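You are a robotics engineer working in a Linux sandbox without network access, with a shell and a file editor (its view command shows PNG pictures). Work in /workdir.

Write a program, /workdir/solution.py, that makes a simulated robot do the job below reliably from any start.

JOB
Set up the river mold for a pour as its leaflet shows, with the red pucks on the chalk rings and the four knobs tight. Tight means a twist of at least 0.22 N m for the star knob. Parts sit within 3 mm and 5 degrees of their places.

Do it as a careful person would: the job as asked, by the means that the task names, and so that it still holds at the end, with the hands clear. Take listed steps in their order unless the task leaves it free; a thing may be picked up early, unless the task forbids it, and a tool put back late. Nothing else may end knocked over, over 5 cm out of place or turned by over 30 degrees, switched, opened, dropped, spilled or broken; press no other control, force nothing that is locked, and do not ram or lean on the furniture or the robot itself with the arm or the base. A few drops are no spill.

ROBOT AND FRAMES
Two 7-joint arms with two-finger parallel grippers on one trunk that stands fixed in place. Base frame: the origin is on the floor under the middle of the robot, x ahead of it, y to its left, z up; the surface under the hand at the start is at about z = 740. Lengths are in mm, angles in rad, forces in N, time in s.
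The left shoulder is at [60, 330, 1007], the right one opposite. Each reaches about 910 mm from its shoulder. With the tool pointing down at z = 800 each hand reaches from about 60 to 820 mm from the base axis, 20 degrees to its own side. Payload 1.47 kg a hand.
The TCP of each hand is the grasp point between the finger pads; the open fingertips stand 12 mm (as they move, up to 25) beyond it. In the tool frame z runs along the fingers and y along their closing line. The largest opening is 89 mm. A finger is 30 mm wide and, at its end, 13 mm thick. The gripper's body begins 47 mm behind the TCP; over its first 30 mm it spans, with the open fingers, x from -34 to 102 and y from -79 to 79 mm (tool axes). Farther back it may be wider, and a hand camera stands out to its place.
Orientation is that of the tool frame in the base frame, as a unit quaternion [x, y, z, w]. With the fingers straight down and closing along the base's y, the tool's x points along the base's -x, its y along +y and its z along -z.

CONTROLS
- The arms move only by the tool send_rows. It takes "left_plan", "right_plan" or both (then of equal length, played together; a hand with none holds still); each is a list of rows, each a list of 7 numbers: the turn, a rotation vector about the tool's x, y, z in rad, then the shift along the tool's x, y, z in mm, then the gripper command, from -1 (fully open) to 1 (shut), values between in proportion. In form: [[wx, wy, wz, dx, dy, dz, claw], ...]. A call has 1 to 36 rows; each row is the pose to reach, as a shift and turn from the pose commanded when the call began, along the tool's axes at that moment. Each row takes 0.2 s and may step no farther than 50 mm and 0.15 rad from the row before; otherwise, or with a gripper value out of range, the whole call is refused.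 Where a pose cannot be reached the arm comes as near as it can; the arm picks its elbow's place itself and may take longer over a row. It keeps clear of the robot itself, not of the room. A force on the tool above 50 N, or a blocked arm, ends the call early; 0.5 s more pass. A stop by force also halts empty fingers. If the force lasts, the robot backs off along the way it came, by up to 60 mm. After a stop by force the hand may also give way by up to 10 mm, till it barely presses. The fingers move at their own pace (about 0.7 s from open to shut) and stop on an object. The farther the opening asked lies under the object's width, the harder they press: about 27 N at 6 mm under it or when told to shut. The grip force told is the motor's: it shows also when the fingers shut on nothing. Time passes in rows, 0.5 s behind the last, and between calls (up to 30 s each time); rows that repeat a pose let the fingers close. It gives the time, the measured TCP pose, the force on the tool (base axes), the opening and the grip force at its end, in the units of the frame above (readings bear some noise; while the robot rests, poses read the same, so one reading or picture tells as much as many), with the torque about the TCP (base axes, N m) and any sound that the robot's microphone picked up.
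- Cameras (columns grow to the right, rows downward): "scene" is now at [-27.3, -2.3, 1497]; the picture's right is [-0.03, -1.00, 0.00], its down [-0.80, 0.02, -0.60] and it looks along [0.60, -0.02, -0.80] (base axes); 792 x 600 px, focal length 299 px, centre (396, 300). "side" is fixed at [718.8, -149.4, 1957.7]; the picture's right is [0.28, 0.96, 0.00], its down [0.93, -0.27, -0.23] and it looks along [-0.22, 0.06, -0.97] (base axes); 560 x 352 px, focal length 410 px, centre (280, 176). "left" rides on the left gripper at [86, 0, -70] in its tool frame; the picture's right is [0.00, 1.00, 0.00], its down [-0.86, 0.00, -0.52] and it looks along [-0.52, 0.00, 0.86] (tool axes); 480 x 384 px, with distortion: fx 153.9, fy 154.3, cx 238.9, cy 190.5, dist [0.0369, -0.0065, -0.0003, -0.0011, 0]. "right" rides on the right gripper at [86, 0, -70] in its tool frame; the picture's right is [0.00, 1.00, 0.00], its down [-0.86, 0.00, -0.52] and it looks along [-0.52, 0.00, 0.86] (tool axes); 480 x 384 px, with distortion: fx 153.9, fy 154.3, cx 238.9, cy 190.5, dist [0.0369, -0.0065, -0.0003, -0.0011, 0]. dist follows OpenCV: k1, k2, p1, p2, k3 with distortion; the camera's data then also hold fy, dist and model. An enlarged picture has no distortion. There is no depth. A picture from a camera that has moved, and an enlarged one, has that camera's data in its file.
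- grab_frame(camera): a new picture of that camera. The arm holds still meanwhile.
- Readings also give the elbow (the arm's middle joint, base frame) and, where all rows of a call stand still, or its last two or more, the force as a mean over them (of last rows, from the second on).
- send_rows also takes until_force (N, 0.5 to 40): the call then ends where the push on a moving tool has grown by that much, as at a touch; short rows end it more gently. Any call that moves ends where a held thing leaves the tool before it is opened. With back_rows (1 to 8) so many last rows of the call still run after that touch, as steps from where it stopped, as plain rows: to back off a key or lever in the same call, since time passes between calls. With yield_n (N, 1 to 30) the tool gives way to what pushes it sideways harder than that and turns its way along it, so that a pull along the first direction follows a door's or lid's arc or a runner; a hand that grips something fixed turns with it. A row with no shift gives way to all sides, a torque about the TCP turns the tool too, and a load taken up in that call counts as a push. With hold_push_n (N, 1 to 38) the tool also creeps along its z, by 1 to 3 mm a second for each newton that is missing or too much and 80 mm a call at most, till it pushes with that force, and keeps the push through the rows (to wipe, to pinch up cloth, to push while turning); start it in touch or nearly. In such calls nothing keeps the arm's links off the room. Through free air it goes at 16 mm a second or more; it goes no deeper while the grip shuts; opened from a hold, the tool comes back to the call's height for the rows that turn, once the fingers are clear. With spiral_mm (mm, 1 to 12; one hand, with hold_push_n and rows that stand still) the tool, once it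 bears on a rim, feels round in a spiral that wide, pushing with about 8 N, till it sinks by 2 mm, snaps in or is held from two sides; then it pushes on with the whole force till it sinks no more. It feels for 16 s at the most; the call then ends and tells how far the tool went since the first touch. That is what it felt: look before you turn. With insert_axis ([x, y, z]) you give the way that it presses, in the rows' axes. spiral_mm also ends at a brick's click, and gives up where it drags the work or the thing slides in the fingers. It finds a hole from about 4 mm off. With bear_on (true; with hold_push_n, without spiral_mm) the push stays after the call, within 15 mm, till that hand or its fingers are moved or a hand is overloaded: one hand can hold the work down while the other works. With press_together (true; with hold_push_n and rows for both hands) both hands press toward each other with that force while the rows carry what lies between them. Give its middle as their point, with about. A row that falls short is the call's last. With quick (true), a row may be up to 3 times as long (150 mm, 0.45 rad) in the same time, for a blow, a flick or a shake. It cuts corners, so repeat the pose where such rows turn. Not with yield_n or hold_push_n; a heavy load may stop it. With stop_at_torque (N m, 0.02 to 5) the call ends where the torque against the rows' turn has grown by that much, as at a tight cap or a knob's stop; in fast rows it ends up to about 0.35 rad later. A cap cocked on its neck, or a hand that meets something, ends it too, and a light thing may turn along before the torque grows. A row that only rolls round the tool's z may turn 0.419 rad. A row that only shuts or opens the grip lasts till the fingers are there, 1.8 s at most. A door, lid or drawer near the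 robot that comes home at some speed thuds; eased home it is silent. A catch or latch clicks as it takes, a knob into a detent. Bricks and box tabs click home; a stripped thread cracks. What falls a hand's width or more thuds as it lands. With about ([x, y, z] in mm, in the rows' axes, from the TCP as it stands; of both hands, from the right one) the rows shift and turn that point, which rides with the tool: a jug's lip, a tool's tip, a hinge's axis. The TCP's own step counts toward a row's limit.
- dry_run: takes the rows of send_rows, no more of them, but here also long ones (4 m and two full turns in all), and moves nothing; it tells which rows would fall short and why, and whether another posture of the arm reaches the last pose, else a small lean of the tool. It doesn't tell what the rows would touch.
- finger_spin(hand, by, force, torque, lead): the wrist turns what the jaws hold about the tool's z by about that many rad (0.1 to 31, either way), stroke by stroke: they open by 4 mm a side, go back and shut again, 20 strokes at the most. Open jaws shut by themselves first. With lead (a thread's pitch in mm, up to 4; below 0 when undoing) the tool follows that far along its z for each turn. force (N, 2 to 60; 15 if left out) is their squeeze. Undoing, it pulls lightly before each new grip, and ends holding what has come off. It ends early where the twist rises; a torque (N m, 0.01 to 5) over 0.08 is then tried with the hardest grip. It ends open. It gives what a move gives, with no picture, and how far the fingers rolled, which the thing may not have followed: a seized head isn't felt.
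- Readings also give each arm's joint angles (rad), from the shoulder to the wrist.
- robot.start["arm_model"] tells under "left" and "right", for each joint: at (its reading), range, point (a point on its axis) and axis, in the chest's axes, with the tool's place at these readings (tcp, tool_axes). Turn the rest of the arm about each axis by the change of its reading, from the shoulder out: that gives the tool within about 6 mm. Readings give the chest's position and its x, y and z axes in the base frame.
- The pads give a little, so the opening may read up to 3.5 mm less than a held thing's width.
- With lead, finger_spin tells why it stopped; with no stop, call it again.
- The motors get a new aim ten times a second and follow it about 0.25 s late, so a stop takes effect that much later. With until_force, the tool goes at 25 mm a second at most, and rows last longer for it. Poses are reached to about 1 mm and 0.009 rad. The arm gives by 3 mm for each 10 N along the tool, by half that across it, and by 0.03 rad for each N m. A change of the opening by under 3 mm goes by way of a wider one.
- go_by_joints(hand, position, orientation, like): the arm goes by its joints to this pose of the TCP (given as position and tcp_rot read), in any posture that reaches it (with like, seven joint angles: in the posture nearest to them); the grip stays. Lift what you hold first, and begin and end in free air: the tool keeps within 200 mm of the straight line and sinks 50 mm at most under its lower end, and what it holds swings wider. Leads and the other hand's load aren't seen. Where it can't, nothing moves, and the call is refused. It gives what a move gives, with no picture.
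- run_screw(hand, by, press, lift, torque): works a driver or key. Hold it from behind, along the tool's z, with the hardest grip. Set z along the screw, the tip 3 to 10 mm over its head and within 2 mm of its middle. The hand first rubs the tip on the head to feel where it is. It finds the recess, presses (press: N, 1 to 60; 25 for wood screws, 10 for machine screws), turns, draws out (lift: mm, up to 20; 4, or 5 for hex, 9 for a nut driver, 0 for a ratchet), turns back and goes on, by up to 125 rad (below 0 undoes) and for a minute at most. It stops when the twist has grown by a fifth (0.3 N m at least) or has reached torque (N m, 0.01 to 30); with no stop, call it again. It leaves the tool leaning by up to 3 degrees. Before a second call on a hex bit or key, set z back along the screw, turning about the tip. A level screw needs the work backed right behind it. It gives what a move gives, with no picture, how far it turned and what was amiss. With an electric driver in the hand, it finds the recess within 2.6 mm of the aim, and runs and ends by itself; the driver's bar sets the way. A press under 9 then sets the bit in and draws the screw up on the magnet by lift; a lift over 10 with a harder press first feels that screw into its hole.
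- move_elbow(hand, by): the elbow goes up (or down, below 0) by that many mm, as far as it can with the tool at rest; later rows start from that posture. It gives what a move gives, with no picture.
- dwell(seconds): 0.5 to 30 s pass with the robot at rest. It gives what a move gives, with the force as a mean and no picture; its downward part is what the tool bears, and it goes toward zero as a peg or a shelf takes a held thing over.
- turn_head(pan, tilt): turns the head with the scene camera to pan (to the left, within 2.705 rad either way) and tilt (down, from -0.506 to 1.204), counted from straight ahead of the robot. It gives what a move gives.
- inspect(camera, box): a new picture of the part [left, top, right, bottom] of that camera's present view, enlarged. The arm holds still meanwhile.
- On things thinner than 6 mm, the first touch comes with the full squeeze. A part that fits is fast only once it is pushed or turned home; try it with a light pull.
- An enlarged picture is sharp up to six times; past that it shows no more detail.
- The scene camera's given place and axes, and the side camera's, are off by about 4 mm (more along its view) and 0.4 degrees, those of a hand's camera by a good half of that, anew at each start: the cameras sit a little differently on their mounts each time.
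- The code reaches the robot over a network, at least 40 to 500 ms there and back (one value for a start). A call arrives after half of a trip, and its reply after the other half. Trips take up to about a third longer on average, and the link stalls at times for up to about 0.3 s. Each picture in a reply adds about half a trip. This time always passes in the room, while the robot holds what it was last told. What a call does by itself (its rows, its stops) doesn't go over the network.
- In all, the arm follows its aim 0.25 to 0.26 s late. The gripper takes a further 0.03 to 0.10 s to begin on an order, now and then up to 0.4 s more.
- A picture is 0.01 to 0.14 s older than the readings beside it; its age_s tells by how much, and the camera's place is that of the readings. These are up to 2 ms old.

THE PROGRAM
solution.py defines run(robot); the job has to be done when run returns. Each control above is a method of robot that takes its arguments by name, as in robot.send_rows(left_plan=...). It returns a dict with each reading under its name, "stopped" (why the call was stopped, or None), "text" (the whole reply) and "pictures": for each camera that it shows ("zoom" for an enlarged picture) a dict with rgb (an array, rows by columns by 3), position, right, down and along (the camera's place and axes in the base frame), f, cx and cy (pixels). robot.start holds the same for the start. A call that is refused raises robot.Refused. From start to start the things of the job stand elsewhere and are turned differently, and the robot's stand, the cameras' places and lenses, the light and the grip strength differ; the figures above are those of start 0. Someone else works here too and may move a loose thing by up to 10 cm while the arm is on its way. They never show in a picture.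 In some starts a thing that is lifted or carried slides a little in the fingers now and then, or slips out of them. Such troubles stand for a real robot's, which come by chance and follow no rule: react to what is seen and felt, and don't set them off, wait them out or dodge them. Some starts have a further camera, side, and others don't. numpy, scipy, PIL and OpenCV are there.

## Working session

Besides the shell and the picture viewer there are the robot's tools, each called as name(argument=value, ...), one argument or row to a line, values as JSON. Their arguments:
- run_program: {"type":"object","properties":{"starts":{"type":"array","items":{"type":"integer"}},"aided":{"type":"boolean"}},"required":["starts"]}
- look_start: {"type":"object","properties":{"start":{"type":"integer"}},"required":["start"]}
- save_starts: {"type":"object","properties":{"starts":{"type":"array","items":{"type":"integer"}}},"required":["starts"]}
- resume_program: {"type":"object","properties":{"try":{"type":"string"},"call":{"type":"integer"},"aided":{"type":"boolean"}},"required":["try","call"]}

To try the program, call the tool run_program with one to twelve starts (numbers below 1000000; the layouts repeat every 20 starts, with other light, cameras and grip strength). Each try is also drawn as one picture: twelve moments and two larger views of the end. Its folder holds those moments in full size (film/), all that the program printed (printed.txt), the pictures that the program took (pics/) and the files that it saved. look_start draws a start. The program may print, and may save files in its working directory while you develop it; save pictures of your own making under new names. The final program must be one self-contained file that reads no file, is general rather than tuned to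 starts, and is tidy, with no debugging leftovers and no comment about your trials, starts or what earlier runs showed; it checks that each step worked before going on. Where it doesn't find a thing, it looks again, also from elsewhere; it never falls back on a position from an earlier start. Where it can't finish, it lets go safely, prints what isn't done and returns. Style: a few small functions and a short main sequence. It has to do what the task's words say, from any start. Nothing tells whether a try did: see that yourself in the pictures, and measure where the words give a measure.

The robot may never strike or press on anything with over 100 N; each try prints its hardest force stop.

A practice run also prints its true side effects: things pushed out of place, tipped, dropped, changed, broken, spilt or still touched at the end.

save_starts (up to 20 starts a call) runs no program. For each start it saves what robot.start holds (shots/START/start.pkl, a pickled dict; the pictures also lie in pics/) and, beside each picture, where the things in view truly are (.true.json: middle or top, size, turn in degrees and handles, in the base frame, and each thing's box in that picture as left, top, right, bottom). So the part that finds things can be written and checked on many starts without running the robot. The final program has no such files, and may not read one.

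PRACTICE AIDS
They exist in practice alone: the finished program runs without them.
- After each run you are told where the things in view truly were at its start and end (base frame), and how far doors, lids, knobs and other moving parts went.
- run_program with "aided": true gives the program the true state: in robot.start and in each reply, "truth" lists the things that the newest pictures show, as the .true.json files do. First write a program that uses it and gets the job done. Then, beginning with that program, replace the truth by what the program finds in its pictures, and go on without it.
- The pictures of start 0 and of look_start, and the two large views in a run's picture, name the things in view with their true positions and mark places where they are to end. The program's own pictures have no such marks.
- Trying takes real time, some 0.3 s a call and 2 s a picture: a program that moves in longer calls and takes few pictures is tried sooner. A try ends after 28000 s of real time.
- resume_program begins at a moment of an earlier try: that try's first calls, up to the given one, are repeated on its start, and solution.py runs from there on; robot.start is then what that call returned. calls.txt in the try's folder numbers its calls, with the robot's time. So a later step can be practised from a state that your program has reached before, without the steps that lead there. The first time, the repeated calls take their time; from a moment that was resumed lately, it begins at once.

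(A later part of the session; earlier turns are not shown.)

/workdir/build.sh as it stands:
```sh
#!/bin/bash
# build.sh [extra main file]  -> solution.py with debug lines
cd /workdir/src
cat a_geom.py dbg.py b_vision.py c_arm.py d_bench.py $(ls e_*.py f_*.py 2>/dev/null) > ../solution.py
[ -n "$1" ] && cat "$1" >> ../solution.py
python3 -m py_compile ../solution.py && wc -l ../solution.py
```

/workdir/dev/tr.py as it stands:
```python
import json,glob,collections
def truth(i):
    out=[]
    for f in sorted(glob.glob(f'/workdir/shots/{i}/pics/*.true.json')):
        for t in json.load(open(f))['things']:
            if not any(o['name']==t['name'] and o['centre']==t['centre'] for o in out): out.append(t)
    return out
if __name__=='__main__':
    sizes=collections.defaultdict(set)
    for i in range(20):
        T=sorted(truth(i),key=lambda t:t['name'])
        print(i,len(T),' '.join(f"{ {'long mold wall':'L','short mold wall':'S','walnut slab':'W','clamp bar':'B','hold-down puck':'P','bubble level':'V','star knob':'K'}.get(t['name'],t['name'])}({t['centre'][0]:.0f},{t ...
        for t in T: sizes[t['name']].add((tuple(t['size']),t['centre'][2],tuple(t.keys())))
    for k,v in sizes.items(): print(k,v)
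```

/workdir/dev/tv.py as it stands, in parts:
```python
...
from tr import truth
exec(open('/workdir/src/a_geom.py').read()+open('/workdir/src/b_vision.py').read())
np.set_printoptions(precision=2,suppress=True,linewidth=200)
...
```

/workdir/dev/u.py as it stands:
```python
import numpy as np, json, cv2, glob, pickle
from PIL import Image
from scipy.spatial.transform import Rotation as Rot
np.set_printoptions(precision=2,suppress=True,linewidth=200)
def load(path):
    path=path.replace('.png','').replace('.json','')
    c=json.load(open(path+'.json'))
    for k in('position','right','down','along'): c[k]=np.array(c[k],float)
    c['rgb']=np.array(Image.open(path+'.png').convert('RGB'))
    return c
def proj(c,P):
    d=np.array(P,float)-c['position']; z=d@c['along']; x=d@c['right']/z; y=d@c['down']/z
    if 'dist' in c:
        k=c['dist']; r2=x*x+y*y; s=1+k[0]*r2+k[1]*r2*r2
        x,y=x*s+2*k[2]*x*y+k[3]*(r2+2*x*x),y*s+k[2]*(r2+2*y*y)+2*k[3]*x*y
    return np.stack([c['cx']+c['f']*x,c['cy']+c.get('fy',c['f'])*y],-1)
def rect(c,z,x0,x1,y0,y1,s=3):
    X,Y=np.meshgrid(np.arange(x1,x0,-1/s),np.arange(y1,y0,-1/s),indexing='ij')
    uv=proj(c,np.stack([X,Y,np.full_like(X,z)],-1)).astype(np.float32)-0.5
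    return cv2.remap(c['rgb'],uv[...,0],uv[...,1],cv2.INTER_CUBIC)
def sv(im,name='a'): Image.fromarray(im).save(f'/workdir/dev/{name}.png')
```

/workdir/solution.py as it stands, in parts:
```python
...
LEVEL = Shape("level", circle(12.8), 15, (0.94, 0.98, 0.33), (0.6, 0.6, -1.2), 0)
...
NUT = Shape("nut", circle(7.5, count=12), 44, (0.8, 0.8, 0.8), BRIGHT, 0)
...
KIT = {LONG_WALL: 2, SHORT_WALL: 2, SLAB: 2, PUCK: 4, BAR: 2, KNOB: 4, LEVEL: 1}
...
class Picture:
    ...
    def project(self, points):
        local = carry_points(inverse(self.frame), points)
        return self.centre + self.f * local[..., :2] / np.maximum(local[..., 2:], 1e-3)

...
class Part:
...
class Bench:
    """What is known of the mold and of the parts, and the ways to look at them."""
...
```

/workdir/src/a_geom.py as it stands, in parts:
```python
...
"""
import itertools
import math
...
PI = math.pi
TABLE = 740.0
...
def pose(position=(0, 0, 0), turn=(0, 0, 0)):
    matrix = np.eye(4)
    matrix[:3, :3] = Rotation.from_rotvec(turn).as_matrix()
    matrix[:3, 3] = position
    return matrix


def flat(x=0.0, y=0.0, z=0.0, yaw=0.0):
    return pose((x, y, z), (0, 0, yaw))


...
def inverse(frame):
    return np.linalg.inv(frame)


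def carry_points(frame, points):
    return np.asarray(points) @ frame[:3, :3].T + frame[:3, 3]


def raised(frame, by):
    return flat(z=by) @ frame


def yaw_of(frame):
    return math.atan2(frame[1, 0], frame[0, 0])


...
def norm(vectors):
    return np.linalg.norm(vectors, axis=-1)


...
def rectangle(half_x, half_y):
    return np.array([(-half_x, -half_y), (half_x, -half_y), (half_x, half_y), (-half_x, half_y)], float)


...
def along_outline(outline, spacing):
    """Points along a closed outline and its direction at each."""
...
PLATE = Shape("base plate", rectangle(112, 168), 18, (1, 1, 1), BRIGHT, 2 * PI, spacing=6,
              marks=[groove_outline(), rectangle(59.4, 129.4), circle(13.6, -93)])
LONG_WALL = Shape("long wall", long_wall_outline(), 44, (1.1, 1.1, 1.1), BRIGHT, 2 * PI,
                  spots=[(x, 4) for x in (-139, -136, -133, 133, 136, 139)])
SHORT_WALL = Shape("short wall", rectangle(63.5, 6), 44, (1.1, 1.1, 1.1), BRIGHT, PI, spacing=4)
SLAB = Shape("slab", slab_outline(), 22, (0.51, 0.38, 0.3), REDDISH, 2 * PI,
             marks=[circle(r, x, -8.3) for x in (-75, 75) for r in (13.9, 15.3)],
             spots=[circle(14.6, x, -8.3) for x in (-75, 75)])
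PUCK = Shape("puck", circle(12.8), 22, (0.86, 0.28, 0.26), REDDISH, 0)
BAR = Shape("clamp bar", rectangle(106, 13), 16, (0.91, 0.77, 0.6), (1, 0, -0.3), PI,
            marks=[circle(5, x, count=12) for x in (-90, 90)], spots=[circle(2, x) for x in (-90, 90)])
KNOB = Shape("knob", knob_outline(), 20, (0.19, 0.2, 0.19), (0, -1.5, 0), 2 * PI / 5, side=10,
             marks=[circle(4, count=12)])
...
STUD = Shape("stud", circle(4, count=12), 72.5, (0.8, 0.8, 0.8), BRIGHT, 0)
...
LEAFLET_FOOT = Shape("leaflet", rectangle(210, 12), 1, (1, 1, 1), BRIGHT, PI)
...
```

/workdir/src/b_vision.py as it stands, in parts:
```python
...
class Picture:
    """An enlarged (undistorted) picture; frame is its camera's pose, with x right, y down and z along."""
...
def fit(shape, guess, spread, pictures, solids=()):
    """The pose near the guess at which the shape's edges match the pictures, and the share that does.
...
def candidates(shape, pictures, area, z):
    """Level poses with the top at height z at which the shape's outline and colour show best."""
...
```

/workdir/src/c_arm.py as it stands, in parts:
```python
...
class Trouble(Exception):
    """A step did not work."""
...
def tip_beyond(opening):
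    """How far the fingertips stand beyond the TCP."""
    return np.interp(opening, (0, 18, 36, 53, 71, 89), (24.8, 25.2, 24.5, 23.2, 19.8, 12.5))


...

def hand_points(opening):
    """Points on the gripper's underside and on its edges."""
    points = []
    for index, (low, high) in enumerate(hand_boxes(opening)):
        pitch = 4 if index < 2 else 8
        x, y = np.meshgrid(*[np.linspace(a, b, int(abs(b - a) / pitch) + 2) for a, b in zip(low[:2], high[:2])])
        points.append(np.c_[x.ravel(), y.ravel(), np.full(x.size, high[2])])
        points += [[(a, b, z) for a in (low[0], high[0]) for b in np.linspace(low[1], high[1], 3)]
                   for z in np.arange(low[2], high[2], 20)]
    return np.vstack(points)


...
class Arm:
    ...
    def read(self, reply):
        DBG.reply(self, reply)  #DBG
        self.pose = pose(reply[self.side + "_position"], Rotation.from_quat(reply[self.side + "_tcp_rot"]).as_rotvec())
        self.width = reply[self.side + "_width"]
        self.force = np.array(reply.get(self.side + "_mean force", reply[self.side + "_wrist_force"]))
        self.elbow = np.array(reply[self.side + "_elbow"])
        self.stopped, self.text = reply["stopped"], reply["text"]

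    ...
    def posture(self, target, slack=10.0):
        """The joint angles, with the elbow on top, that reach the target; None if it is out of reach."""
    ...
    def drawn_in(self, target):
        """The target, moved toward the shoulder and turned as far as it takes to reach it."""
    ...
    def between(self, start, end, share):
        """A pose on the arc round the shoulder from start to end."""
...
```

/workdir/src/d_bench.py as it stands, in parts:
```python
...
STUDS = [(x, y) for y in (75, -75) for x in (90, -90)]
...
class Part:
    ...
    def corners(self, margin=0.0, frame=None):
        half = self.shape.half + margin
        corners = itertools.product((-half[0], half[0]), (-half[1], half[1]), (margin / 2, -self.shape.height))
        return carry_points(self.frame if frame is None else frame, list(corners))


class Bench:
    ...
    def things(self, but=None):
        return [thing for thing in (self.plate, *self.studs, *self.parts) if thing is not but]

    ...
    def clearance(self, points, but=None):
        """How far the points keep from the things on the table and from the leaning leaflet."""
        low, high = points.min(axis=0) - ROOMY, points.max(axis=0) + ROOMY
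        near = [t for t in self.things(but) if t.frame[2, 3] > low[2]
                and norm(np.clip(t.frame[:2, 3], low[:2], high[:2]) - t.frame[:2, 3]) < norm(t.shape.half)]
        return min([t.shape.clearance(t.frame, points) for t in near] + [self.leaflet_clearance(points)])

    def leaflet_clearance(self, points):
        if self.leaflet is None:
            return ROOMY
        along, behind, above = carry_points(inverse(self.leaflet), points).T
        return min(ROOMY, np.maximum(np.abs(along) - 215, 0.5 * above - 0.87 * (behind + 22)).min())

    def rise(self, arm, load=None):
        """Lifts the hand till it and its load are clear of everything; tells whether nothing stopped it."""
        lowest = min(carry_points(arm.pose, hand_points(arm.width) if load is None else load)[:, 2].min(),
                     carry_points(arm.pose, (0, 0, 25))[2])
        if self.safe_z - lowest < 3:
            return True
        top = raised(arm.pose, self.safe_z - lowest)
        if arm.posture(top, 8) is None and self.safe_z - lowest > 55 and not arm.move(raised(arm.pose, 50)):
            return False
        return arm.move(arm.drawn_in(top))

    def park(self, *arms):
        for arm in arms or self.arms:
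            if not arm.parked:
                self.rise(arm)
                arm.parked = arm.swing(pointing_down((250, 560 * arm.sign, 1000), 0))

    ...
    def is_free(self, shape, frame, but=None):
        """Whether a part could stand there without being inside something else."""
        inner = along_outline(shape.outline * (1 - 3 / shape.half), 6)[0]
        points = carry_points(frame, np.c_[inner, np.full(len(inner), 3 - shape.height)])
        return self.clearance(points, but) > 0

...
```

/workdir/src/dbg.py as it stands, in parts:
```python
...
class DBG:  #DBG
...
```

View /workdir/dev/a.png

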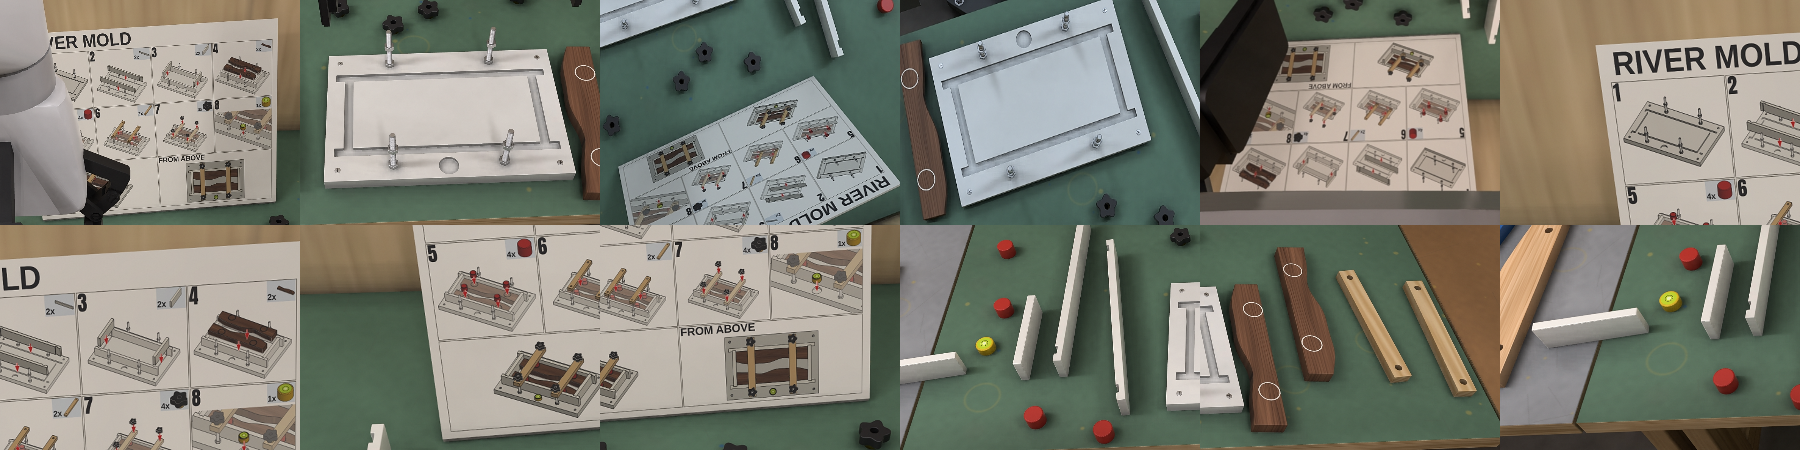

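```bash
cd /workdir && cat > src/e_1plan.py <<'EOF'


# ---------------------------------------------------------------- choosing a move

GROOVE, POCKET, WALL_TOP = 6.0, 4.0, 38.0
SLAB_GAP = 17.5
LEANS = (0.0, 0.25, 0.5, 0.75, 0.9)


class Seat:
    """Where a part belongs. It is set down at the landing; the last entry mm of its way there are narrow."""

    def __init__(self, frame, entry=0.0, shift=(0, 0, 0)):
        self.frame, self.entry, self.landing = frame, entry, frame @ pose(shift)


def seats_for(bench, shape):
    mold, sides = bench.mold, (1, -1)
    if shape is LONG_WALL:
        return [Seat(mold @ flat(66 * s, 0, WALL_TOP, s * PI / 2), GROOVE) for s in sides]
    if shape is SHORT_WALL:
        return [Seat(mold @ flat(0, 136 * s, WALL_TOP), shape.height) for s in sides]
    if shape is SLAB:
        return [Seat(mold @ flat(36.4 * s, 0, 22, s * PI / 2), WALL_TOP, (0, SLAB_GAP, 0)) for s in sides]
    if shape is PUCK:
        slabs = [part.frame for part in bench.parts if part.shape is SLAB]
        return [Seat(slab @ flat(x, -8.3, 22), WALL_TOP - 22) for slab in slabs for x in (75, -75)]
    if shape is BAR:
        return [Seat(mold @ flat(0, 75 * s, 60), STUD.height - 44) for s in sides]
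    if shape is KNOB:
        return [Seat(mold @ flat(x, y, 80), 0, (0, 0, STUD.height - 60)) for x, y in STUDS]
    return [Seat(mold @ flat(-93, 0, shape.height - POCKET), POCKET)]


class Hold:
    """A way to grip a part: the tool's pose in the part's frame, and the part's width there."""

    def __init__(self, width, depth, x, y=0.0, yaw=0.0, lean=0.0, cost=0.0):
        self.width, self.lean, self.cost = width, lean, cost + 8 * lean
        tip = flat(x, y, -depth, yaw) @ pose((11 * math.sin(lean), 0, 15 * math.sin(lean)), (PI, 0, 0))
        self.tool = tip @ pose(turn=(0, lean, 0)) @ pose((0, 0, -tip_beyond(width)))


def holds_for(shape, lean=0.0):
    """Upright holds leave room for the mold; leaning ones, for far parts, grip as low as they can."""
    def depth(upright):
        return min(shape.height - 3, 28) if lean else upright

    if shape in (LONG_WALL, SHORT_WALL):
        return [Hold(12, depth(24), x, 0, yaw, lean, abs(x) / 12) for x in (0, 15, -15, 30, -30) for yaw in (0, PI)]
    if shape is SLAB:
        return [Hold(width, depth(17), x, width / 2 - 23.4, yaw, lean, abs(x) / 30)
                for x, width in ((18, 46.7), (30, 46.7), (42, 46.5), (58, 46.4), (-44, 35)) for yaw in (0, PI)]
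    if shape is BAR:
        return [Hold(26, depth(12.5), x, 0, 0, lean, abs(x) / 12) for x in (0, 20, -20, 40, -40)]
    if shape is KNOB:
        return [Hold(33, depth(13), 1.2, 0, yaw, lean) for yaw in (PI / 2, -PI / 2)]
    return [Hold(26, depth(13 if shape is PUCK else 8.5), x, 0, 0, lean, abs(x) / 3) for x in (0, 4, -4, 6, -6)]


def same_ways(shape, frame):
    """All the poses in which the shape looks as it does in this one."""
    return [frame @ flat(yaw=yaw) for yaw in np.arange(0, 2 * PI - 0.01, shape.period or PI / 18)]


class Stance:
    """An arm's hold on a part at one place, with the opening at which the fingers pass and what it costs."""

    def __init__(self, bench, arm, part, frame, hold, plays):
        self.arm, self.frame, self.hold, self.cost = arm, frame, hold, math.inf
        self.tool = frame @ hold.tool
        joints = arm.posture(raised(self.tool, 35), 9)
        if joints is None or abs(joints[6]) > PI - 0.4:
            return
        self.roll = joints[6]
        for play in plays:
            room = bench.clearance(carry_points(self.tool, hand_points(hold.width + 2 * play)), part)
            cost = 4 * max(0, 5 - min(room, play)) ** 2 / 9 + max(0, 10 - room) / 10
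            if room > 1 and cost < self.cost:
                self.cost, self.opening = cost, hold.width + 2 * play
        self.cost += 0.5 * (arm.posture(raised(self.tool, 60), 35) is None)


class Move:
    """Takes a part from one stance to another, which is at a seat or at a free spot on the way to one."""

    def __init__(self, part, pick, place, seat):
        self.part, self.pick, self.place, self.seat = part, pick, place, seat
        self.arm, self.hold = pick.arm, pick.hold
        facing = place.tool[0, 0] if part.shape not in (LONG_WALL, SLAB) else 1
        self.cost = pick.cost + place.cost + self.hold.cost + 0.25 * abs(pick.roll - place.roll) + 0.7 * (1 - facing)


def stances(bench, arm, part, frame, hold, plays):
    """The few best stances with this hold on a part in this pose."""
    if norm(frame[:2, 3] - arm.shoulder[:2]) > 770 + 250 * hold.lean:
        return []
    found = [Stance(bench, arm, part, way, hold, plays) for way in same_ways(part.shape, frame)]
    return [stance for stance in found if stance.cost < math.inf]


def moves_to(bench, parts, seats, leans=(0.0,)):
    """The moves, best first, that take one of the parts to one of the seats."""
    moves = []
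    for arm, lean in itertools.product(bench.arms, leans):
        for hold in holds_for(parts[0].shape, lean):
            picks = [(part, pick) for part in parts for pick in stances(bench, arm, part, part.frame, hold, (7, 5, 3))]
            for seat in seats if picks else ():
                for place in stances(bench, arm, parts[0], seat.landing, hold, (2.6,)):
                    moves += [Move(part, pick, place, seat) for part, pick in picks]
    return sorted(moves, key=lambda move: move.cost)


def first_clear(bench, moves):
    """The first of the moves on whose way nothing meets the leaflet."""
    for move in moves:
        load = carry_points(inverse(move.hold.tool), move.part.corners(frame=np.eye(4)))
        if bench.way_is_clear(move.arm, bench.aloft(move.pick.tool, load), bench.aloft(move.place.tool, load), load):
            return move
    return None


def free_spots(bench, part):
    """Places in and around the mold where the part can stand for a while with room about it."""
    shape, spots = part.shape, []
    if shape in (LONG_WALL, SHORT_WALL):
        spots += [(0, y, 0, yaw) for y in ((0,) if shape is LONG_WALL else (-50, 0, 50)) for yaw in (PI / 2, -PI / 2)]
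    spots += [(x, y * side, -PLATE.height, yaw) for x in (-70, 0, 70) for y in (225, 290) for side in (1, -1)
              for yaw in ((0, PI / 2, PI) if shape.half[0] > 30 else (0,))]
    for x, y, z, yaw in spots:
        frame = bench.mold @ flat(x, y, z + shape.height, yaw)
        around = along_outline(rectangle(*shape.half + 8), 6)[0]
        if bench.clearance(carry_points(frame, np.c_[around, np.full(len(around), 12 - shape.height)]), part) > 10 \
                and bench.is_free(shape, frame, part):
            yield Seat(frame)


def relay(bench, part, seats):
    """A move that brings the part to a free spot from which one of the hands can take it to a seat."""
    home, useful = part.frame, []
    for spot in list(free_spots(bench, part)):
        part.frame = spot.frame
        onward = moves_to(bench, [part], seats)
        if onward:
            useful.append((onward[0].cost, spot))
    part.frame = home
    spots = [spot for _, spot in sorted(useful, key=lambda entry: entry[0])]
    for lean in LEANS:
        move = first_clear(bench, moves_to(bench, [part], spots, (lean,)))
        if move:
            return move
    return None


def choose_move(bench, parts, seats):
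    move = first_clear(bench, moves_to(bench, parts, seats))
    for part in parts:
        move = move or relay(bench, part, seats)
    if move is None:
        raise Trouble(f"no hand finds a way to bring a {parts[0].shape.name} to its place")
    return move
EOF
python3 - <<'EOF'
import re
p='/workdir/src/d_bench.py'; s=open(p).read()
old=s[s.index("    def rise(self, arm, load=None):"):s.index("    def park(self")]
new='''    def aloft(self, tool, load=()):
        """The tool's pose straight above, where the hand and its load (points in its frame) clear everything."""
        points = np.vstack([[(x, 0, 25) for x in (-15, 15)], *load])
        return raised(tool, max(0, self.safe_z - carry_points(tool, points)[:, 2].min()))

    def way_is_clear(self, arm, start, end, load=()):
        points = np.vstack([hand_points(60), *load])
        return all(self.leaflet_clearance(carry_points(arm.drawn_in(arm.between(start, end, share)), points)) > 15
                   for share in np.linspace(0.1, 0.9, 9))

    def rise(self, arm, load=()):
        """Lifts the hand till it and its load are clear of everything; tells whether nothing stopped it."""
        top = self.aloft(arm.pose, load)
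        height = top[2, 3] - arm.pose[2, 3]
        if height < 3:
            return True
        if arm.posture(top, 8) is None and height > 50 and not arm.move(raised(arm.pose, 45)):
            return False
        return arm.move(arm.drawn_in(top))

'''
s=s.replace(old,new); open(p,'w').write(s)
p='/workdir/src/c_arm.py'; s=open(p).read()
s=s.replace("def hand_points(opening):","@functools.lru_cache(maxsize=64)\ndef hand_points(opening):"); open(p,'w').write(s)
p='/workdir/src/a_geom.py'; s=open(p).read()
s=s.replace("import itertools","import functools\nimport itertools"); open(p,'w').write(s)
EOF
cat > dev/layouts.py <<'EOF'
import sys; sys.path.insert(0,'/workdir/dev')
from tv import *
out={}
for i in range(20):
    d=load(f'/workdir/shots/{i}/pics/000_scene'); p=Picture(d)
    c=candidates(PLATE,[p],((330,720),(-350,150)),758)
    f,q=max([fit(PLATE,g@flat(yaw=a),(3,3,3,.005,.005,.02),[p]) for g in c[:1] for a in(0,PI)],key=lambda r:r[1])
    x,y=f[:2,3]
    feet=[g for g in candidates(LEAFLET_FOOT,[p],((x+200,x+420),(y-250,y+250)),TABLE) if abs(yaw_of(g)-PI/2)<.4]
    print(i,f[:3,3],q,[ (g[:2,3]-f[:2,3],round(yaw_of(g),2)) for g in feet[:2]])
    out[i]=(round((x-15)/50)*50+15,round((y-20)/50)*50+20)
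print(out); pickle.dump(out,open('/workdir/dev/plates.pkl','wb'))
EOF
python3 dev/layouts.py
```

```text
0 [509.82 -83.98 759.46] 0.9087615378985818 [(array([306.,  58.]), 1.66), (array([302., 106.]), 1.64)]
1 [515.96  17.1  765.64] 0.9658007714347792 [(array([280.,  78.]), 1.57), (array([280.,  38.]), 1.57)]
2 [460.36 -24.77 767.44] 0.9801129707872378 [(array([326., -32.]), 1.55), (array([294., 168.]), 1.52)]
3 [467.36 -80.3  762.74] 0.9605428768248718 [(array([290., 100.]), 1.55), (array([290.,  42.]), 1.55)]
4 [518.38 -28.12 765.09] 0.9846204856225775 []
5 [468.73 -77.51 764.87] 0.9494415240776406 []
6 [ 515.17 -177.39  764.76] 0.9616670937622901 [(array([272.,  28.]), 1.59), (array([272., -12.]), 1.59)]
7 [ 554.13 -127.61  766.08] 0.9213533359913306 [(array([266.,  10.]), 1.57), (array([268.,  76.]), 1.55)]
8 [417.24 -28.22 760.46] 0.9807924841557181 [(array([314., -70.]), 1.69), (array([302.,  28.]), 1.69)]
9 [ 567.94 -136.53  754.03] 0.8851299859883606 [(array([304.,  26.]), 1.71), (array([300.,  50.]), 1.71)]
10 [516.88 -33.88 765.97] 0.9466807599739127 [(array([308.,  -8.]), 1.47), (array([306., -36.]), 1.47)]
11 [461.51  16.73 758.82] 0.9747882837035444 [(array([286.,  66.]), 1.64), (array([288.,  34.]), 1.64)]
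12 [560.24 -81.76 757.61] 0.8876641476461545 [(array([264., 102.]), 1.62)]
13 [ 460.15 -133.99  763.07] 0.9225294525533907 [(array([258., -94.]), 1.62), (array([256., -38.]), 1.62)]
14 [ 508.86 -128.93  758.59] 0.9637874393978614 [(array([272., -66.]), 1.62), (array([272., -82.]), 1.62)]
15 [ 564.19 -182.23  759.23] 0.9121623134724215 [(array([344., -98.]), 1.85)]
16 [461.04 -30.5  759.43] 0.9035077301361052 [(array([296., -34.]), 1.57), (array([296.,  56.]), 1.57)]
17 [ 517.79 -130.58  752.72] 0.9677521570632471 [(array([396., -66.]), 1.59), (array([310., -68.]), 1.78)]
18 [465.11 -27.75 759.56] 0.9023011549594344 [(array([288.,  24.]), 1.59)]
19 [465.64 -35.73 761.09] 0.9606687598552628 [(array([292.,  28.]), 1.52), (array([288., -50.]), 1.52)]
{0: (515, -80), 1: (515, 20), 2: (465, -30), 3: (465, -80), 4: (515, -30), 5: (465, -80), 6: (515, -180), 7: (565, -130), 8: (415, -30), 9: (565, -130), 10: (515, -30), 11: (465, 20), 12: (565, -80), 13: (465, -130), 14: (515, -130), 15: (565, -180), 16: (465, -30), 17: (515, -130), 18: (465, -30), 19: (465, -30)}
```

```bash
cd /workdir && ls runs/007_start0/pics | head -40; ls runs/006_start15/pics runs/006_start2/pics; python3 -c "
import cv2,glob,numpy as np
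fs=['runs/007_start0/pics/007_zoom.png']+sorted(glob.glob('runs/006_start15/pics/*_zoom.png'))[1:2]+sorted(glob.glob('runs/006_start2/pics/*_zoom.png'))[1:2]
ims=[cv2.imread(f) for f in fs]; print([i.shape for i in ims])
cv2.imwrite('dev/a.png',np.hstack([cv2.resize(i,(i.shape[1]*500//i.shape[0],500)) for i in ims]))
"
```

```text
000_left.json
000_left.png
000_right.json
000_right.png
000_scene.json
000_scene.png
000_side.json
000_side.png
002_scene.json
002_scene.png
007_zoom.json
007_zoom.png
008_zoom.json
008_zoom.png
009_zoom.json
009_zoom.png
013_zoom.json
013_zoom.png
016_zoom.json
016_zoom.png
018_zoom.json
018_zoom.png
021_zoom.json
021_zoom.png
027_zoom.json
027_zoom.png
030_zoom.json
030_zoom.png
032_zoom.json
032_zoom.png
035_zoom.json
035_zoom.png
039_zoom.json
039_zoom.png
040_zoom.json
040_zoom.png
041_zoom.json
041_zoom.png
042_zoom.json
042_zoom.png
runs/006_start15/pics:
000_left.json
000_left.png
000_right.json
000_right.png
000_scene.json
000_scene.png
000_side.json
000_side.png
005_scene.json
005_scene.png
006_zoom.json
006_zoom.png
007_zoom.json
007_zoom.png
008_zoom.json
008_zoom.png

runs/006_start2/pics:
000_left.json
000_left.png
000_right.json
000_right.png
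000_scene.json
000_scene.png
000_side.json
000_side.png
005_scene.json
005_scene.png
006_zoom.json
006_zoom.png
007_zoom.json
007_zoom.png
008_zoom.json
008_zoom.png
[(600, 792, 3), (600, 792, 3), (600, 792, 3)]
```

View /workdir/dev/a.png

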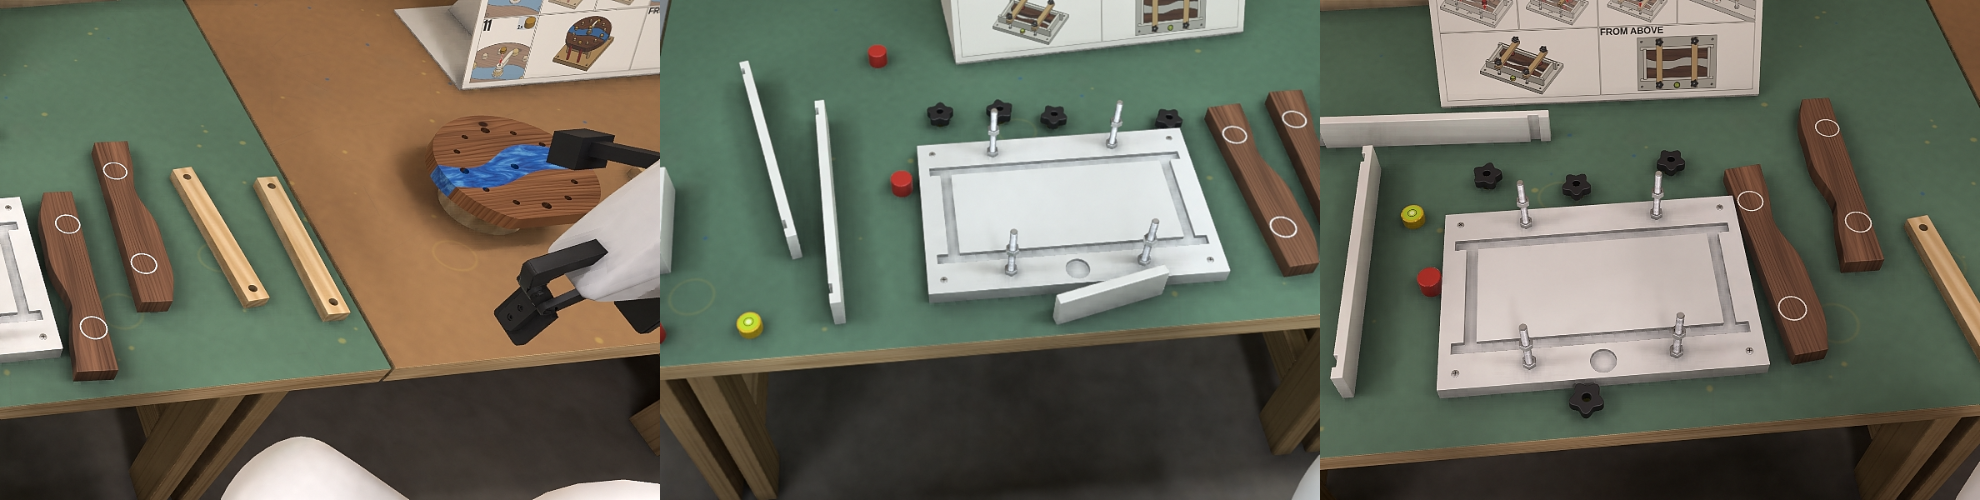

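```bash
cd /workdir && cat > dev/t.py <<'EOF'
import sys; sys.path.insert(0,'/workdir/dev')
from tv import *
ims=[]
for run,ks,(x,y) in(('007_start0',(40,41,42),(515,-80)),('006_start15',(6,7,8),(565,-180)),('006_start2',(6,7,8),(465,-30))):
    ps=[Picture(load(f'/workdir/runs/{run}/pics/{k:03d}_zoom')) for k in ks]
    feet=[g for g in candidates(LEAFLET_FOOT,ps,((x+200,x+420),(y-250,y+250)),TABLE) if abs(yaw_of(g)-PI/2)<.4]
    print([ (g[:2,3]-(x,y),round(yaw_of(g),2)) for g in feet[:3]])
    p=ps[1]; im=np.clip(p.image*200,0,255).astype(np.uint8).copy()
    f=feet[0]@flat(yaw=PI)
    pts=carry_points(f,[(210,-12+100,173),(210,-12,0),(-210,-12,0),(-210,88,173)])
    cv2.polylines(im,[p.project(pts).astype(np.int32)],False,(255,0,255),1); ims.append(im[:300])
sv(np.vstack(ims))
EOF
python3 dev/t.py
cat > dev/plan.py <<'EOF'
import sys,time,pickle; sys.path.insert(0,'/workdir/dev')
from tr import truth
exec(open('/workdir/solution.py').read())
NM={'long mold wall':LONG_WALL,'short mold wall':SHORT_WALL,'walnut slab':SLAB,'clamp bar':BAR,'hold-down puck':PUCK,'bubble level':LEVEL,'star knob':KNOB}
def tpose(t):
    sh=NM[t['name']]; yaw=np.radians(t['yaw'])+(PI/2 if sh in(SHORT_WALL,BAR) else 0)
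    return flat(t['centre'][0],t['centre'][1],TABLE+sh.height,yaw)
class R: pass
plates=pickle.load(open('/workdir/dev/plates.pkl','rb'))
def make(i):
    r=R(); r.start=pickle.load(open(f'/workdir/shots/{i}/start.pkl','rb')); r.start.setdefault('stopped',None); r.start['text']=''
    b=Bench(r); b.plate=Part(PLATE,flat(*plates[i],758)); b.studs=[Part(shape, b.mold @ flat(x, y, shape.height)) for x, y in STUDS for shape in (STUD, NUT)]
    b.parts=[Part(NM[t['name']],tpose(t)) for t in truth(i)]
    b.leaflet=b.mold@flat(290,0,-18,-PI/2)
    return b
if __name__=='__main__':
  for i in map(int,sys.argv[1:]) if sys.argv[1:] else range(20):
    b=make(i); out=[]; t0=time.time()
    for shape in KIT:
        seats=seats_for(b,shape); out.append('|')
        while True:
            parts=[p for p in b.parts if p.shape is shape and p.seat is None]
            free=[s for s in seats if not any(p.seat is s for p in b.parts)]
            if not parts: break
            try: m=choose_move(b,parts,free)
            except Trouble as e:
                out.append(f'FAIL({shape.name} {parts[0].frame[:2,3]})'); parts[0].seat=free[0]; parts[0].frame=free[0].frame; continue
            m.part.frame=m.seat.frame
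            if m.seat in seats: m.part.seat=m.seat
            out.append(f"{m.arm.side[0]}{'' if m.seat in seats else '*'}{f'^{m.hold.lean}' if m.hold.lean else ''}:{m.cost:.0f}")
    print(i,plates[i],' '.join(out),f'{time.time()-t0:.0f}s',flush=True)
EOF
./build.sh && timeout 570 python3 dev/plan.py 0 2 15
```

```text
[(array([300.,  54.]), 1.66), (array([294., 124.]), 1.64), (array([416.,  78.]), 1.71)]
[(array([ 310., -108.]), 1.64), (array([418., -96.]), 1.78), (array([296.,  46.]), 1.66)]
[(array([322., -16.]), 1.55), (array([290., 172.]), 1.55), (array([292., 196.]), 1.55)]
929 ../solution.py
[0s #0]    > left  [-0.4, 0.0, 0.1] [0.01, 0.03, 0.02]
[0s #0]    > right  [0.3, -0.7, 0.3] [0.05, 0.01, 0.01]
0 (515, -80) | l:3 l:3 | l:3 l:3 | r:5 l*^0.5:14 r:6 | l:4 l:4 r:4 l:4 | r:3 r:3 | r:3 l*^0.25:5 l:3 r*^0.25:7 l:3 | l:5 11s
[0s #0]    > left  [-0.2, -0.6, 0.2] [-0.01, 0.03, -0.01]
[0s #0]    > right  [0.5, -0.3, 0.5] [0.01, -0.02, -0.02]
2 (465, -30) | l:3 l*^0.25:8 r:3 | l:3 l:3 | r:5 r:14 | l:4 l:4 l:4 l:7 | r:3 r:3 | r:3 l:3 r*^0.75:12 l:3 | l:5 12s
[0s #0]    > left  [0.4, 0.1, 0.3] [-0.03, 0.01, -0.02]
[0s #0]    > right  [-0.7, -0.5, 0.2] [0.02, 0.02, 0.03]
15 (565, -180) | l:3 l*:3 r:3 | l:3 r:7 | r:5 r:6 | l:4 r:5 l:5 FAIL(puck [861.  33.]) | r:3 r:3 | r:3 r:3 r*^0.25:5 l:3 | FAIL(level [438. 183.]) 29s
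```

View /workdir/dev/a.png

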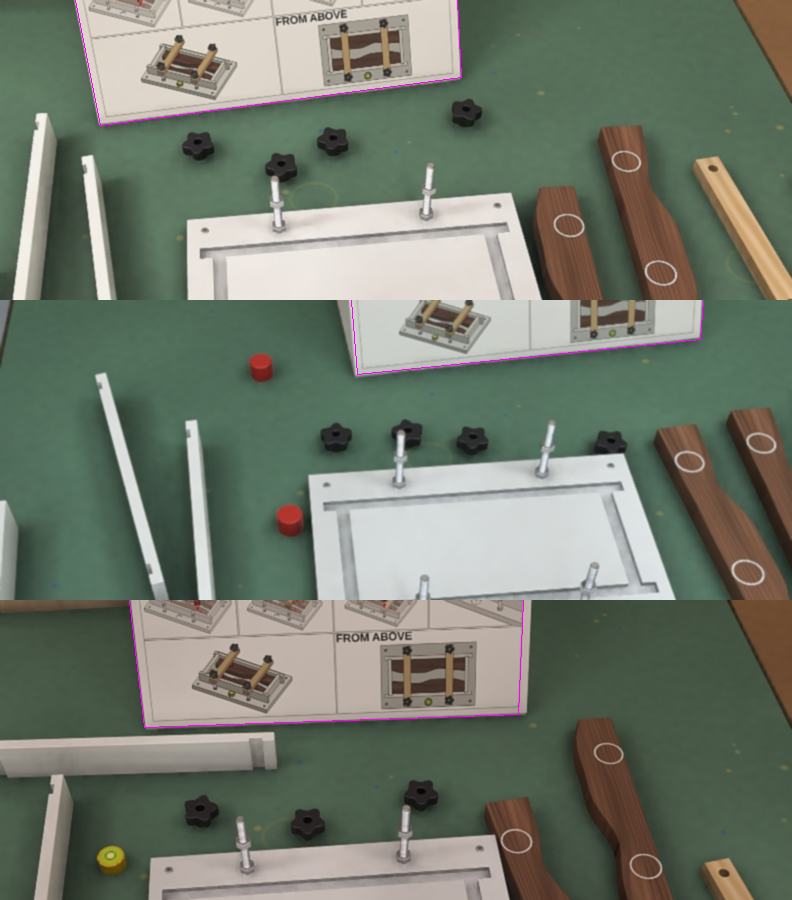

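```bash
cd /workdir && cat > dev/t.py <<'EOF'
import sys; sys.argv=['x']; __name__='m'
exec(open('/workdir/dev/plan.py').read())
DBG.say=lambda *a:0
def upto(i,stop):
    b=make(i)
    for shape in KIT:
        if shape is stop: return b
        for p,s in zip([p for p in b.parts if p.shape is shape],seats_for(b,shape)): p.frame=s.frame; p.seat=s
def rooms(b,arm,part,frame,hold,play):
    for way in same_ways(part.shape,frame):
        tool=way@hold.tool; pts=carry_points(tool,hand_points(hold.width+2*play))
        r=sorted((round(t.shape.clearance(t.frame,pts),1),t.shape.name) for t in b.things(part))[:2]
        j=arm.posture(raised(tool,35),9)
        if r[0][0]>-3: print('  ',hold.tool[:2,3],round(yaw_of(tool),2),r,None if j is None else round(j[6],2))
b=upto(0,SLAB); S=seats_for(b,SLAB); P=[p for p in b.parts if p.shape is SLAB]
for p in P:
  print('pick',p.frame[:2,3])
  for h in holds_for(SLAB): rooms(b,b.arms[1],p,p.frame,h,3)
P[1].frame=S[0].frame
print('place')
for h in holds_for(SLAB): rooms(b,b.arms[1],P[0],S[1].landing,h,2.6)
b=upto(15,LEVEL); S=seats_for(b,LEVEL); P=[p for p in b.parts if p.shape is LEVEL]
print('level')
for h in holds_for(LEVEL): rooms(b,b.arms[0],P[0],S[0].landing,h,2.6)
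EOF
python3 dev/t.py
```

```text
pick [ 499. -283.]
   [42.   -0.15] -0.05 [(np.float64(-2.7), 'base plate'), (np.float64(4.3), 'short wall')] 0.14
   [42.   -0.15] 3.09 [(np.float64(-2.7), 'base plate'), (np.float64(4.3), 'short wall')] None
   [58.  -0.2] -0.05 [(np.float64(-1.8), 'base plate'), (np.float64(-0.5), 'long wall')] 0.14
   [58.  -0.2] 3.09 [(np.float64(-1.8), 'base plate'), (np.float64(-0.5), 'long wall')] None
   [-44.   -5.9] -0.05 [(np.float64(-0.6), 'long wall'), (np.float64(4.4), 'base plate')] 0.16
   [-44.   -5.9] 3.09 [(np.float64(-0.6), 'long wall'), (np.float64(4.4), 'base plate')] None
pick [ 579. -381.]
   [18.   -0.05] 3.09 [(np.float64(25.0), 'base plate'), (np.float64(25.0), 'clamp bar')] None
   [18.   -0.05] -0.05 [(np.float64(25.0), 'base plate'), (np.float64(25.0), 'clamp bar')] -0.05
   [30.   -0.05] 3.09 [(np.float64(25.0), 'base plate'), (np.float64(25.0), 'clamp bar')] None
   [30.   -0.05] -0.05 [(np.float64(25.0), 'base plate'), (np.float64(25.0), 'clamp bar')] -0.05
   [42.   -0.15] 3.09 [(np.float64(25.0), 'base plate'), (np.float64(25.0), 'clamp bar')] None
   [42.   -0.15] -0.05 [(np.float64(25.0), 'base plate'), (np.float64(25.0), 'clamp bar')] -0.05
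   [58.  -0.2] 3.09 [(np.float64(25.0), 'base plate'), (np.float64(25.0), 'clamp bar')] None
   [58.  -0.2] -0.05 [(np.float64(25.0), 'base plate'), (np.float64(25.0), 'clamp bar')] -0.05
   [-44.   -5.9] 3.09 [(np.float64(25.0), 'base plate'), (np.float64(25.0), 'clamp bar')] None
   [-44.   -5.9] -0.05 [(np.float64(25.0), 'base plate'), (np.float64(25.0), 'clamp bar')] -0.03
place
   [18.   -0.05] -1.57 [(np.float64(-2.7), 'slab'), (np.float64(2.1), 'long wall')] 2.06
   [18.   -0.05] 1.57 [(np.float64(-2.7), 'slab'), (np.float64(2.1), 'long wall')] -1.08
   [30.   -0.05] -1.57 [(np.float64(1.5), 'slab'), (np.float64(2.1), 'long wall')] 2.04
   [30.   -0.05] 1.57 [(np.float64(1.5), 'slab'), (np.float64(2.1), 'long wall')] -1.1
   [42.   -0.15] -1.57 [(np.float64(2.1), 'long wall'), (np.float64(4.5), 'slab')] 2.02
   [42.   -0.15] 1.57 [(np.float64(2.1), 'long wall'), (np.float64(4.5), 'slab')] -1.13
   [58.  -0.2] -1.57 [(np.float64(2.1), 'long wall'), (np.float64(2.1), 'slab')] 1.99
   [58.  -0.2] 1.57 [(np.float64(2.1), 'long wall'), (np.float64(2.1), 'slab')] -1.16
   [-44.   -5.9] -1.57 [(np.float64(2.1), 'long wall'), (np.float64(4.9), 'slab')] 2.17
   [-44.   -5.9] 1.57 [(np.float64(2.1), 'long wall'), (np.float64(4.9), 'slab')] -0.97
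level
   [0. 0.] 0.35 [(np.float64(-2.9), 'long wall'), (np.float64(2.0), 'knob')] 1.24
   [0. 0.] 2.79 [(np.float64(-2.9), 'long wall'), (np.float64(0.4), 'knob')] -2.6
   [0. 0.] -2.79 [(np.float64(-2.9), 'long wall'), (np.float64(2.0), 'knob')] -1.9
   [0. 0.] -0.35 [(np.float64(-2.9), 'long wall'), (np.float64(0.4), 'knob')] 0.54
   [4. 0.] 2.62 [(np.float64(-2.8), 'long wall'), (np.float64(2.3), 'knob')] -2.77
   [4. 0.] 2.79 [(np.float64(-2.3), 'knob'), (np.float64(1.0), 'long wall')] -2.6
   [4. 0.] -2.97 [(np.float64(-2.0), 'knob'), (np.float64(0.9), 'stud')] -2.07
   [4. 0.] -2.79 [(np.float64(1.0), 'long wall'), (np.float64(2.0), 'knob')] -1.9
   [4. 0.] -2.62 [(np.float64(-2.8), 'long wall'), (np.float64(2.7), 'base plate')] -1.72
   [-4.  0.] 0.17 [(np.float64(-2.0), 'knob'), (np.float64(0.9), 'stud')] 1.07
   [-4.  0.] 0.35 [(np.float64(1.0), 'long wall'), (np.float64(2.0), 'knob')] 1.25
   [-4.  0.] 0.52 [(np.float64(-2.8), 'long wall'), (np.float64(2.7), 'base plate')] 1.42
   [-4.  0.] -0.52 [(np.float64(-2.8), 'long wall'), (np.float64(2.3), 'knob')] 0.37
   [-4.  0.] -0.35 [(np.float64(-2.3), 'knob'), (np.float64(1.0), 'long wall')] 0.55
   [6. 0.] 2.62 [(np.float64(-1.1), 'long wall'), (np.float64(1.3), 'knob')] -2.77
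   [6. 0.] -2.97 [(np.float64(-0.4), 'knob'), (np.float64(0.9), 'stud')] -2.07
   [6. 0.] -2.79 [(np.float64(2.7), 'base plate'), (np.float64(2.7), 'long wall')] -1.89
   [6. 0.] -2.62 [(np.float64(-1.1), 'long wall'), (np.float64(2.7), 'base plate')] -1.72
   [-6.  0.] 0.17 [(np.float64(-0.4), 'knob'), (np.float64(0.9), 'stud')] 1.07
   [-6.  0.] 0.35 [(np.float64(2.7), 'base plate'), (np.float64(2.7), 'long wall')] 1.25
   [-6.  0.] 0.52 [(np.float64(-1.1), 'long wall'), (np.float64(2.7), 'base plate')] 1.42
   [-6.  0.] -0.52 [(np.float64(-1.1), 'long wall'), (np.float64(1.3), 'knob')] 0.37
```

```bash
cd /workdir && python3 - <<'EOF'
p='/workdir/src/e_1plan.py'; s=open(p).read()
old=s[s.index("    if shape is SLAB:\n        return [Hold("):s.index("def same_ways")]
new='''    if shape is SLAB:
        return [Hold(width, depth(deep), x, width / 2 - 23.4, yaw, lean, abs(x) / 30 + (17 - deep) / 3)
                for x, width in ((30, 46.7), (42, 46.5), (56, 46.4), (-36, 37), (-44, 35))
                for yaw in (0, PI) for deep in (17, 12)]
    if shape is BAR:
        return [Hold(26, depth(12.5), x, 0, 0, lean, abs(x) / 12) for x in (0, 20, -20, 40, -40)]
    if shape is KNOB:
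        return [Hold(33, depth(13), 1.2, 0, yaw, lean) for yaw in (PI / 2, -PI / 2)]
    if shape is PUCK:
        return [Hold(26, depth(13), x, 0, 0, lean, abs(x) / 3) for x in (0, 4, -4)]
    return [Hold(26, 11, 0, 0, 0, lean or 0.42)]


'''
s=s.replace(old,new)
s=s.replace('''def holds_for(shape, lean=0.0):
    """Upright holds leave room for the mold; leaning ones, for far parts, grip as low as they can."""''','''def holds_for(shape, lean=0.0):
    """Holds with a lean are for far parts, and for the level, so that the knuckles pass the knobs."""''')
s=s.replace("return [Seat(mold @ flat(-93, 0, shape.height - POCKET), POCKET)]","return [Seat(mold @ flat(-93, 0, shape.height - POCKET), POCKET - 1.5, (0, 0, 1.5))]")
open(p,'w').write(s)
p='/workdir/dev/plan.py'; s=open(p).read()
s=s.replace("b.leaflet=b.mold@flat(290,0,-18,-PI/2)","b.leaflet=b.mold@flat(*LF.get(i,(285,0)),-18,-PI/2)").replace("class R: pass","class R: pass\nDBG.say=lambda *a:0\nLF={0:(300,54),2:(322,-16),15:(310,-108),1:(280,60),3:(290,70),6:(272,10),7:(268,40),8:(310,-30),9:(304,26),10:(308,-20),11:(286,50),12:(264,102),13:(258,-70),14:(272,-70),16:(296,0),17:(310,-68)}")
open(p,'w').write(s)
EOF
./build.sh; (timeout 570 python3 dev/plan.py 0 1 2 3 4 5 6 7 8 9 > dev/p1.txt &  timeout 570 python3 dev/plan.py 10 11 12 13 14 15 16 17 18 19 > dev/p2.txt; wait); cat dev/p1.txt dev/p2.txt
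```

```text
932 ../solution.py
0 (515, -80) | l:3 l:3 | l:3 l:3 | r:6 r:10 | l:4 l:4 r:4 l:4 | r:3 r:3 | r:3 r:4 l*^0.25:5 r:3 | l^0.42:9 6s
1 (515, 20) | l:3 l:3 | l:3 l:3 | r:6 r:6 | l:4 l:4 l:4 l:5 | r:3 r:3 | r:3 l:3 l:3 | l^0.42:9 3s
2 (465, -30) | l:3 l:3 | l:3 l:3 | r:6 l*^0.25:14 r:6 | l:4 l:4 l:4 l:11 | r:3 r:3 | r:3 l:3 r*^0.75:12 l:3 | l^0.42:9 10s
3 (465, -80) | l:3 l:3 | l:3 l:3 | r:6 r:7 | r:4 l:4 l:4 l:4 | r:3 r:3 | l:3 r:3 r:3 | l^0.42:9 6s
4 (515, -30) | l:3 l:3 | l:3 l:3 | r:6 r:7 | l:4 l:4 l:4 r:4 | r:3 r:3 | r:3 r:3 l:3 | l^0.42:9 6s
5 (465, -80) | l:3 l:5 | l:3 r:3 | r:6 r:10 | l:4 l:4 l:4 l:4 | r:3 r:3 | r:3 r:3 r:3 | l^0.42:9 4s
6 (515, -180) | l:3 r:3 | l:3 l*:3 r:3 | r:6 r:7 | l:4 l:4 r:4 r:9 | r:3 r:3 | r:3 r:3 l*^0.75:12 r:3 | l^0.42:9 8s
7 (565, -130) | l:3 r:5 | l:3 l*:6 r:3 | r:6 r*^0.9:19 r:6 | r:4 l:4 l:4 l:5 | r:3 r:3 | r:3 r*^0.25:8 r:3 r*^0.25:5 r:3 | l^0.42:9 9s
8 (415, -30) | l:3 r:7 | l:3 l:5 | r:6 r:9 | r:4 l:4 l:4 l:5 | r:3 r:3 | l:3 l:3 r:3 | l^0.42:9 5s
9 (565, -130) | l:3 r:3 | l:3 r:7 | r:6 r:6 | l:4 l:4 l:5 l*:3 r:5 | r:3 r:3 | l:3 r:3 r*^0.25:5 r:3 | l^0.42:9 7s
10 (515, -30) | l:3 l:3 | l:3 l:3 | r:6 r:6 | l:4 l:4 l:4 l:4 | r:3 r:3 | l:3 r:3 r:3 | l^0.42:9 4s
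11 (465, 20) | l:3 l:3 | l:3 l:3 | r:6 r:6 | l:4 l:4 l:4 r:5 | r:3 r:3 | r:3 l:3 r:3 | l^0.42:9 5s
12 (565, -80) | l:3 l:4 | r:3 l:3 | r:6 r:6 | l:4 l:4 l:5 l*^0.25:5 r:5 | r:3 r:3 | r:6 l:6 l*^0.25:5 l:3 | l^0.42:9 7s
13 (465, -130) | l:3 l:3 | r:3 r:4 | r:6 r:6 | l:4 l:4 l:4 r:4 | r:3 r:3 | r:3 l:3 r*^0.75:17 r:3 | l^0.42:9 6s
14 (515, -130) | l:3 r:3 | l:3 l*:3 r:3 | r:6 r:7 | r:4 r:4 l:4 r:5 | r:3 r:3 | r:3 r:4 r:7 | l^0.42:9 9s
15 (565, -180) | l:3 l*:3 r:3 | l:3 r:7 | r:6 r:6 | l:4 r:5 l:5 l*^0.75:9 r:4 | r:3 r:3 | r:3 r:3 r*^0.25:5 l:3 | l^0.42:9 10s
16 (465, -30) | l:3 l:3 | l:3 l:3 | r:6 r:6 | l:4 l:4 l:4 l:5 | r:3 r:3 | r:3 l:3 l:3 | r^0.42:9 4s
17 (515, -130) | l:3 r:3 | l:3 r:3 | r:6 r:6 | l:4 l:4 l:4 r:5 | r:3 r:3 | r:3 r:3 r:6 | r^0.42:9 4s
18 (465, -30) | l:3 l:6 | l:3 l:3 | r:6 r:6 | l:4 l:4 l:4 l:4 | r:3 r:3 | r:3 l:3 l:3 | l^0.42:9 3s
19 (465, -30) | l:4 l:8 | l:3 l:3 | r:6 r:6 | l:4 l:4 l:4 l:4 | r:3 r:3 | r:3 l:3 l:4 | l^0.42:9 5s
```

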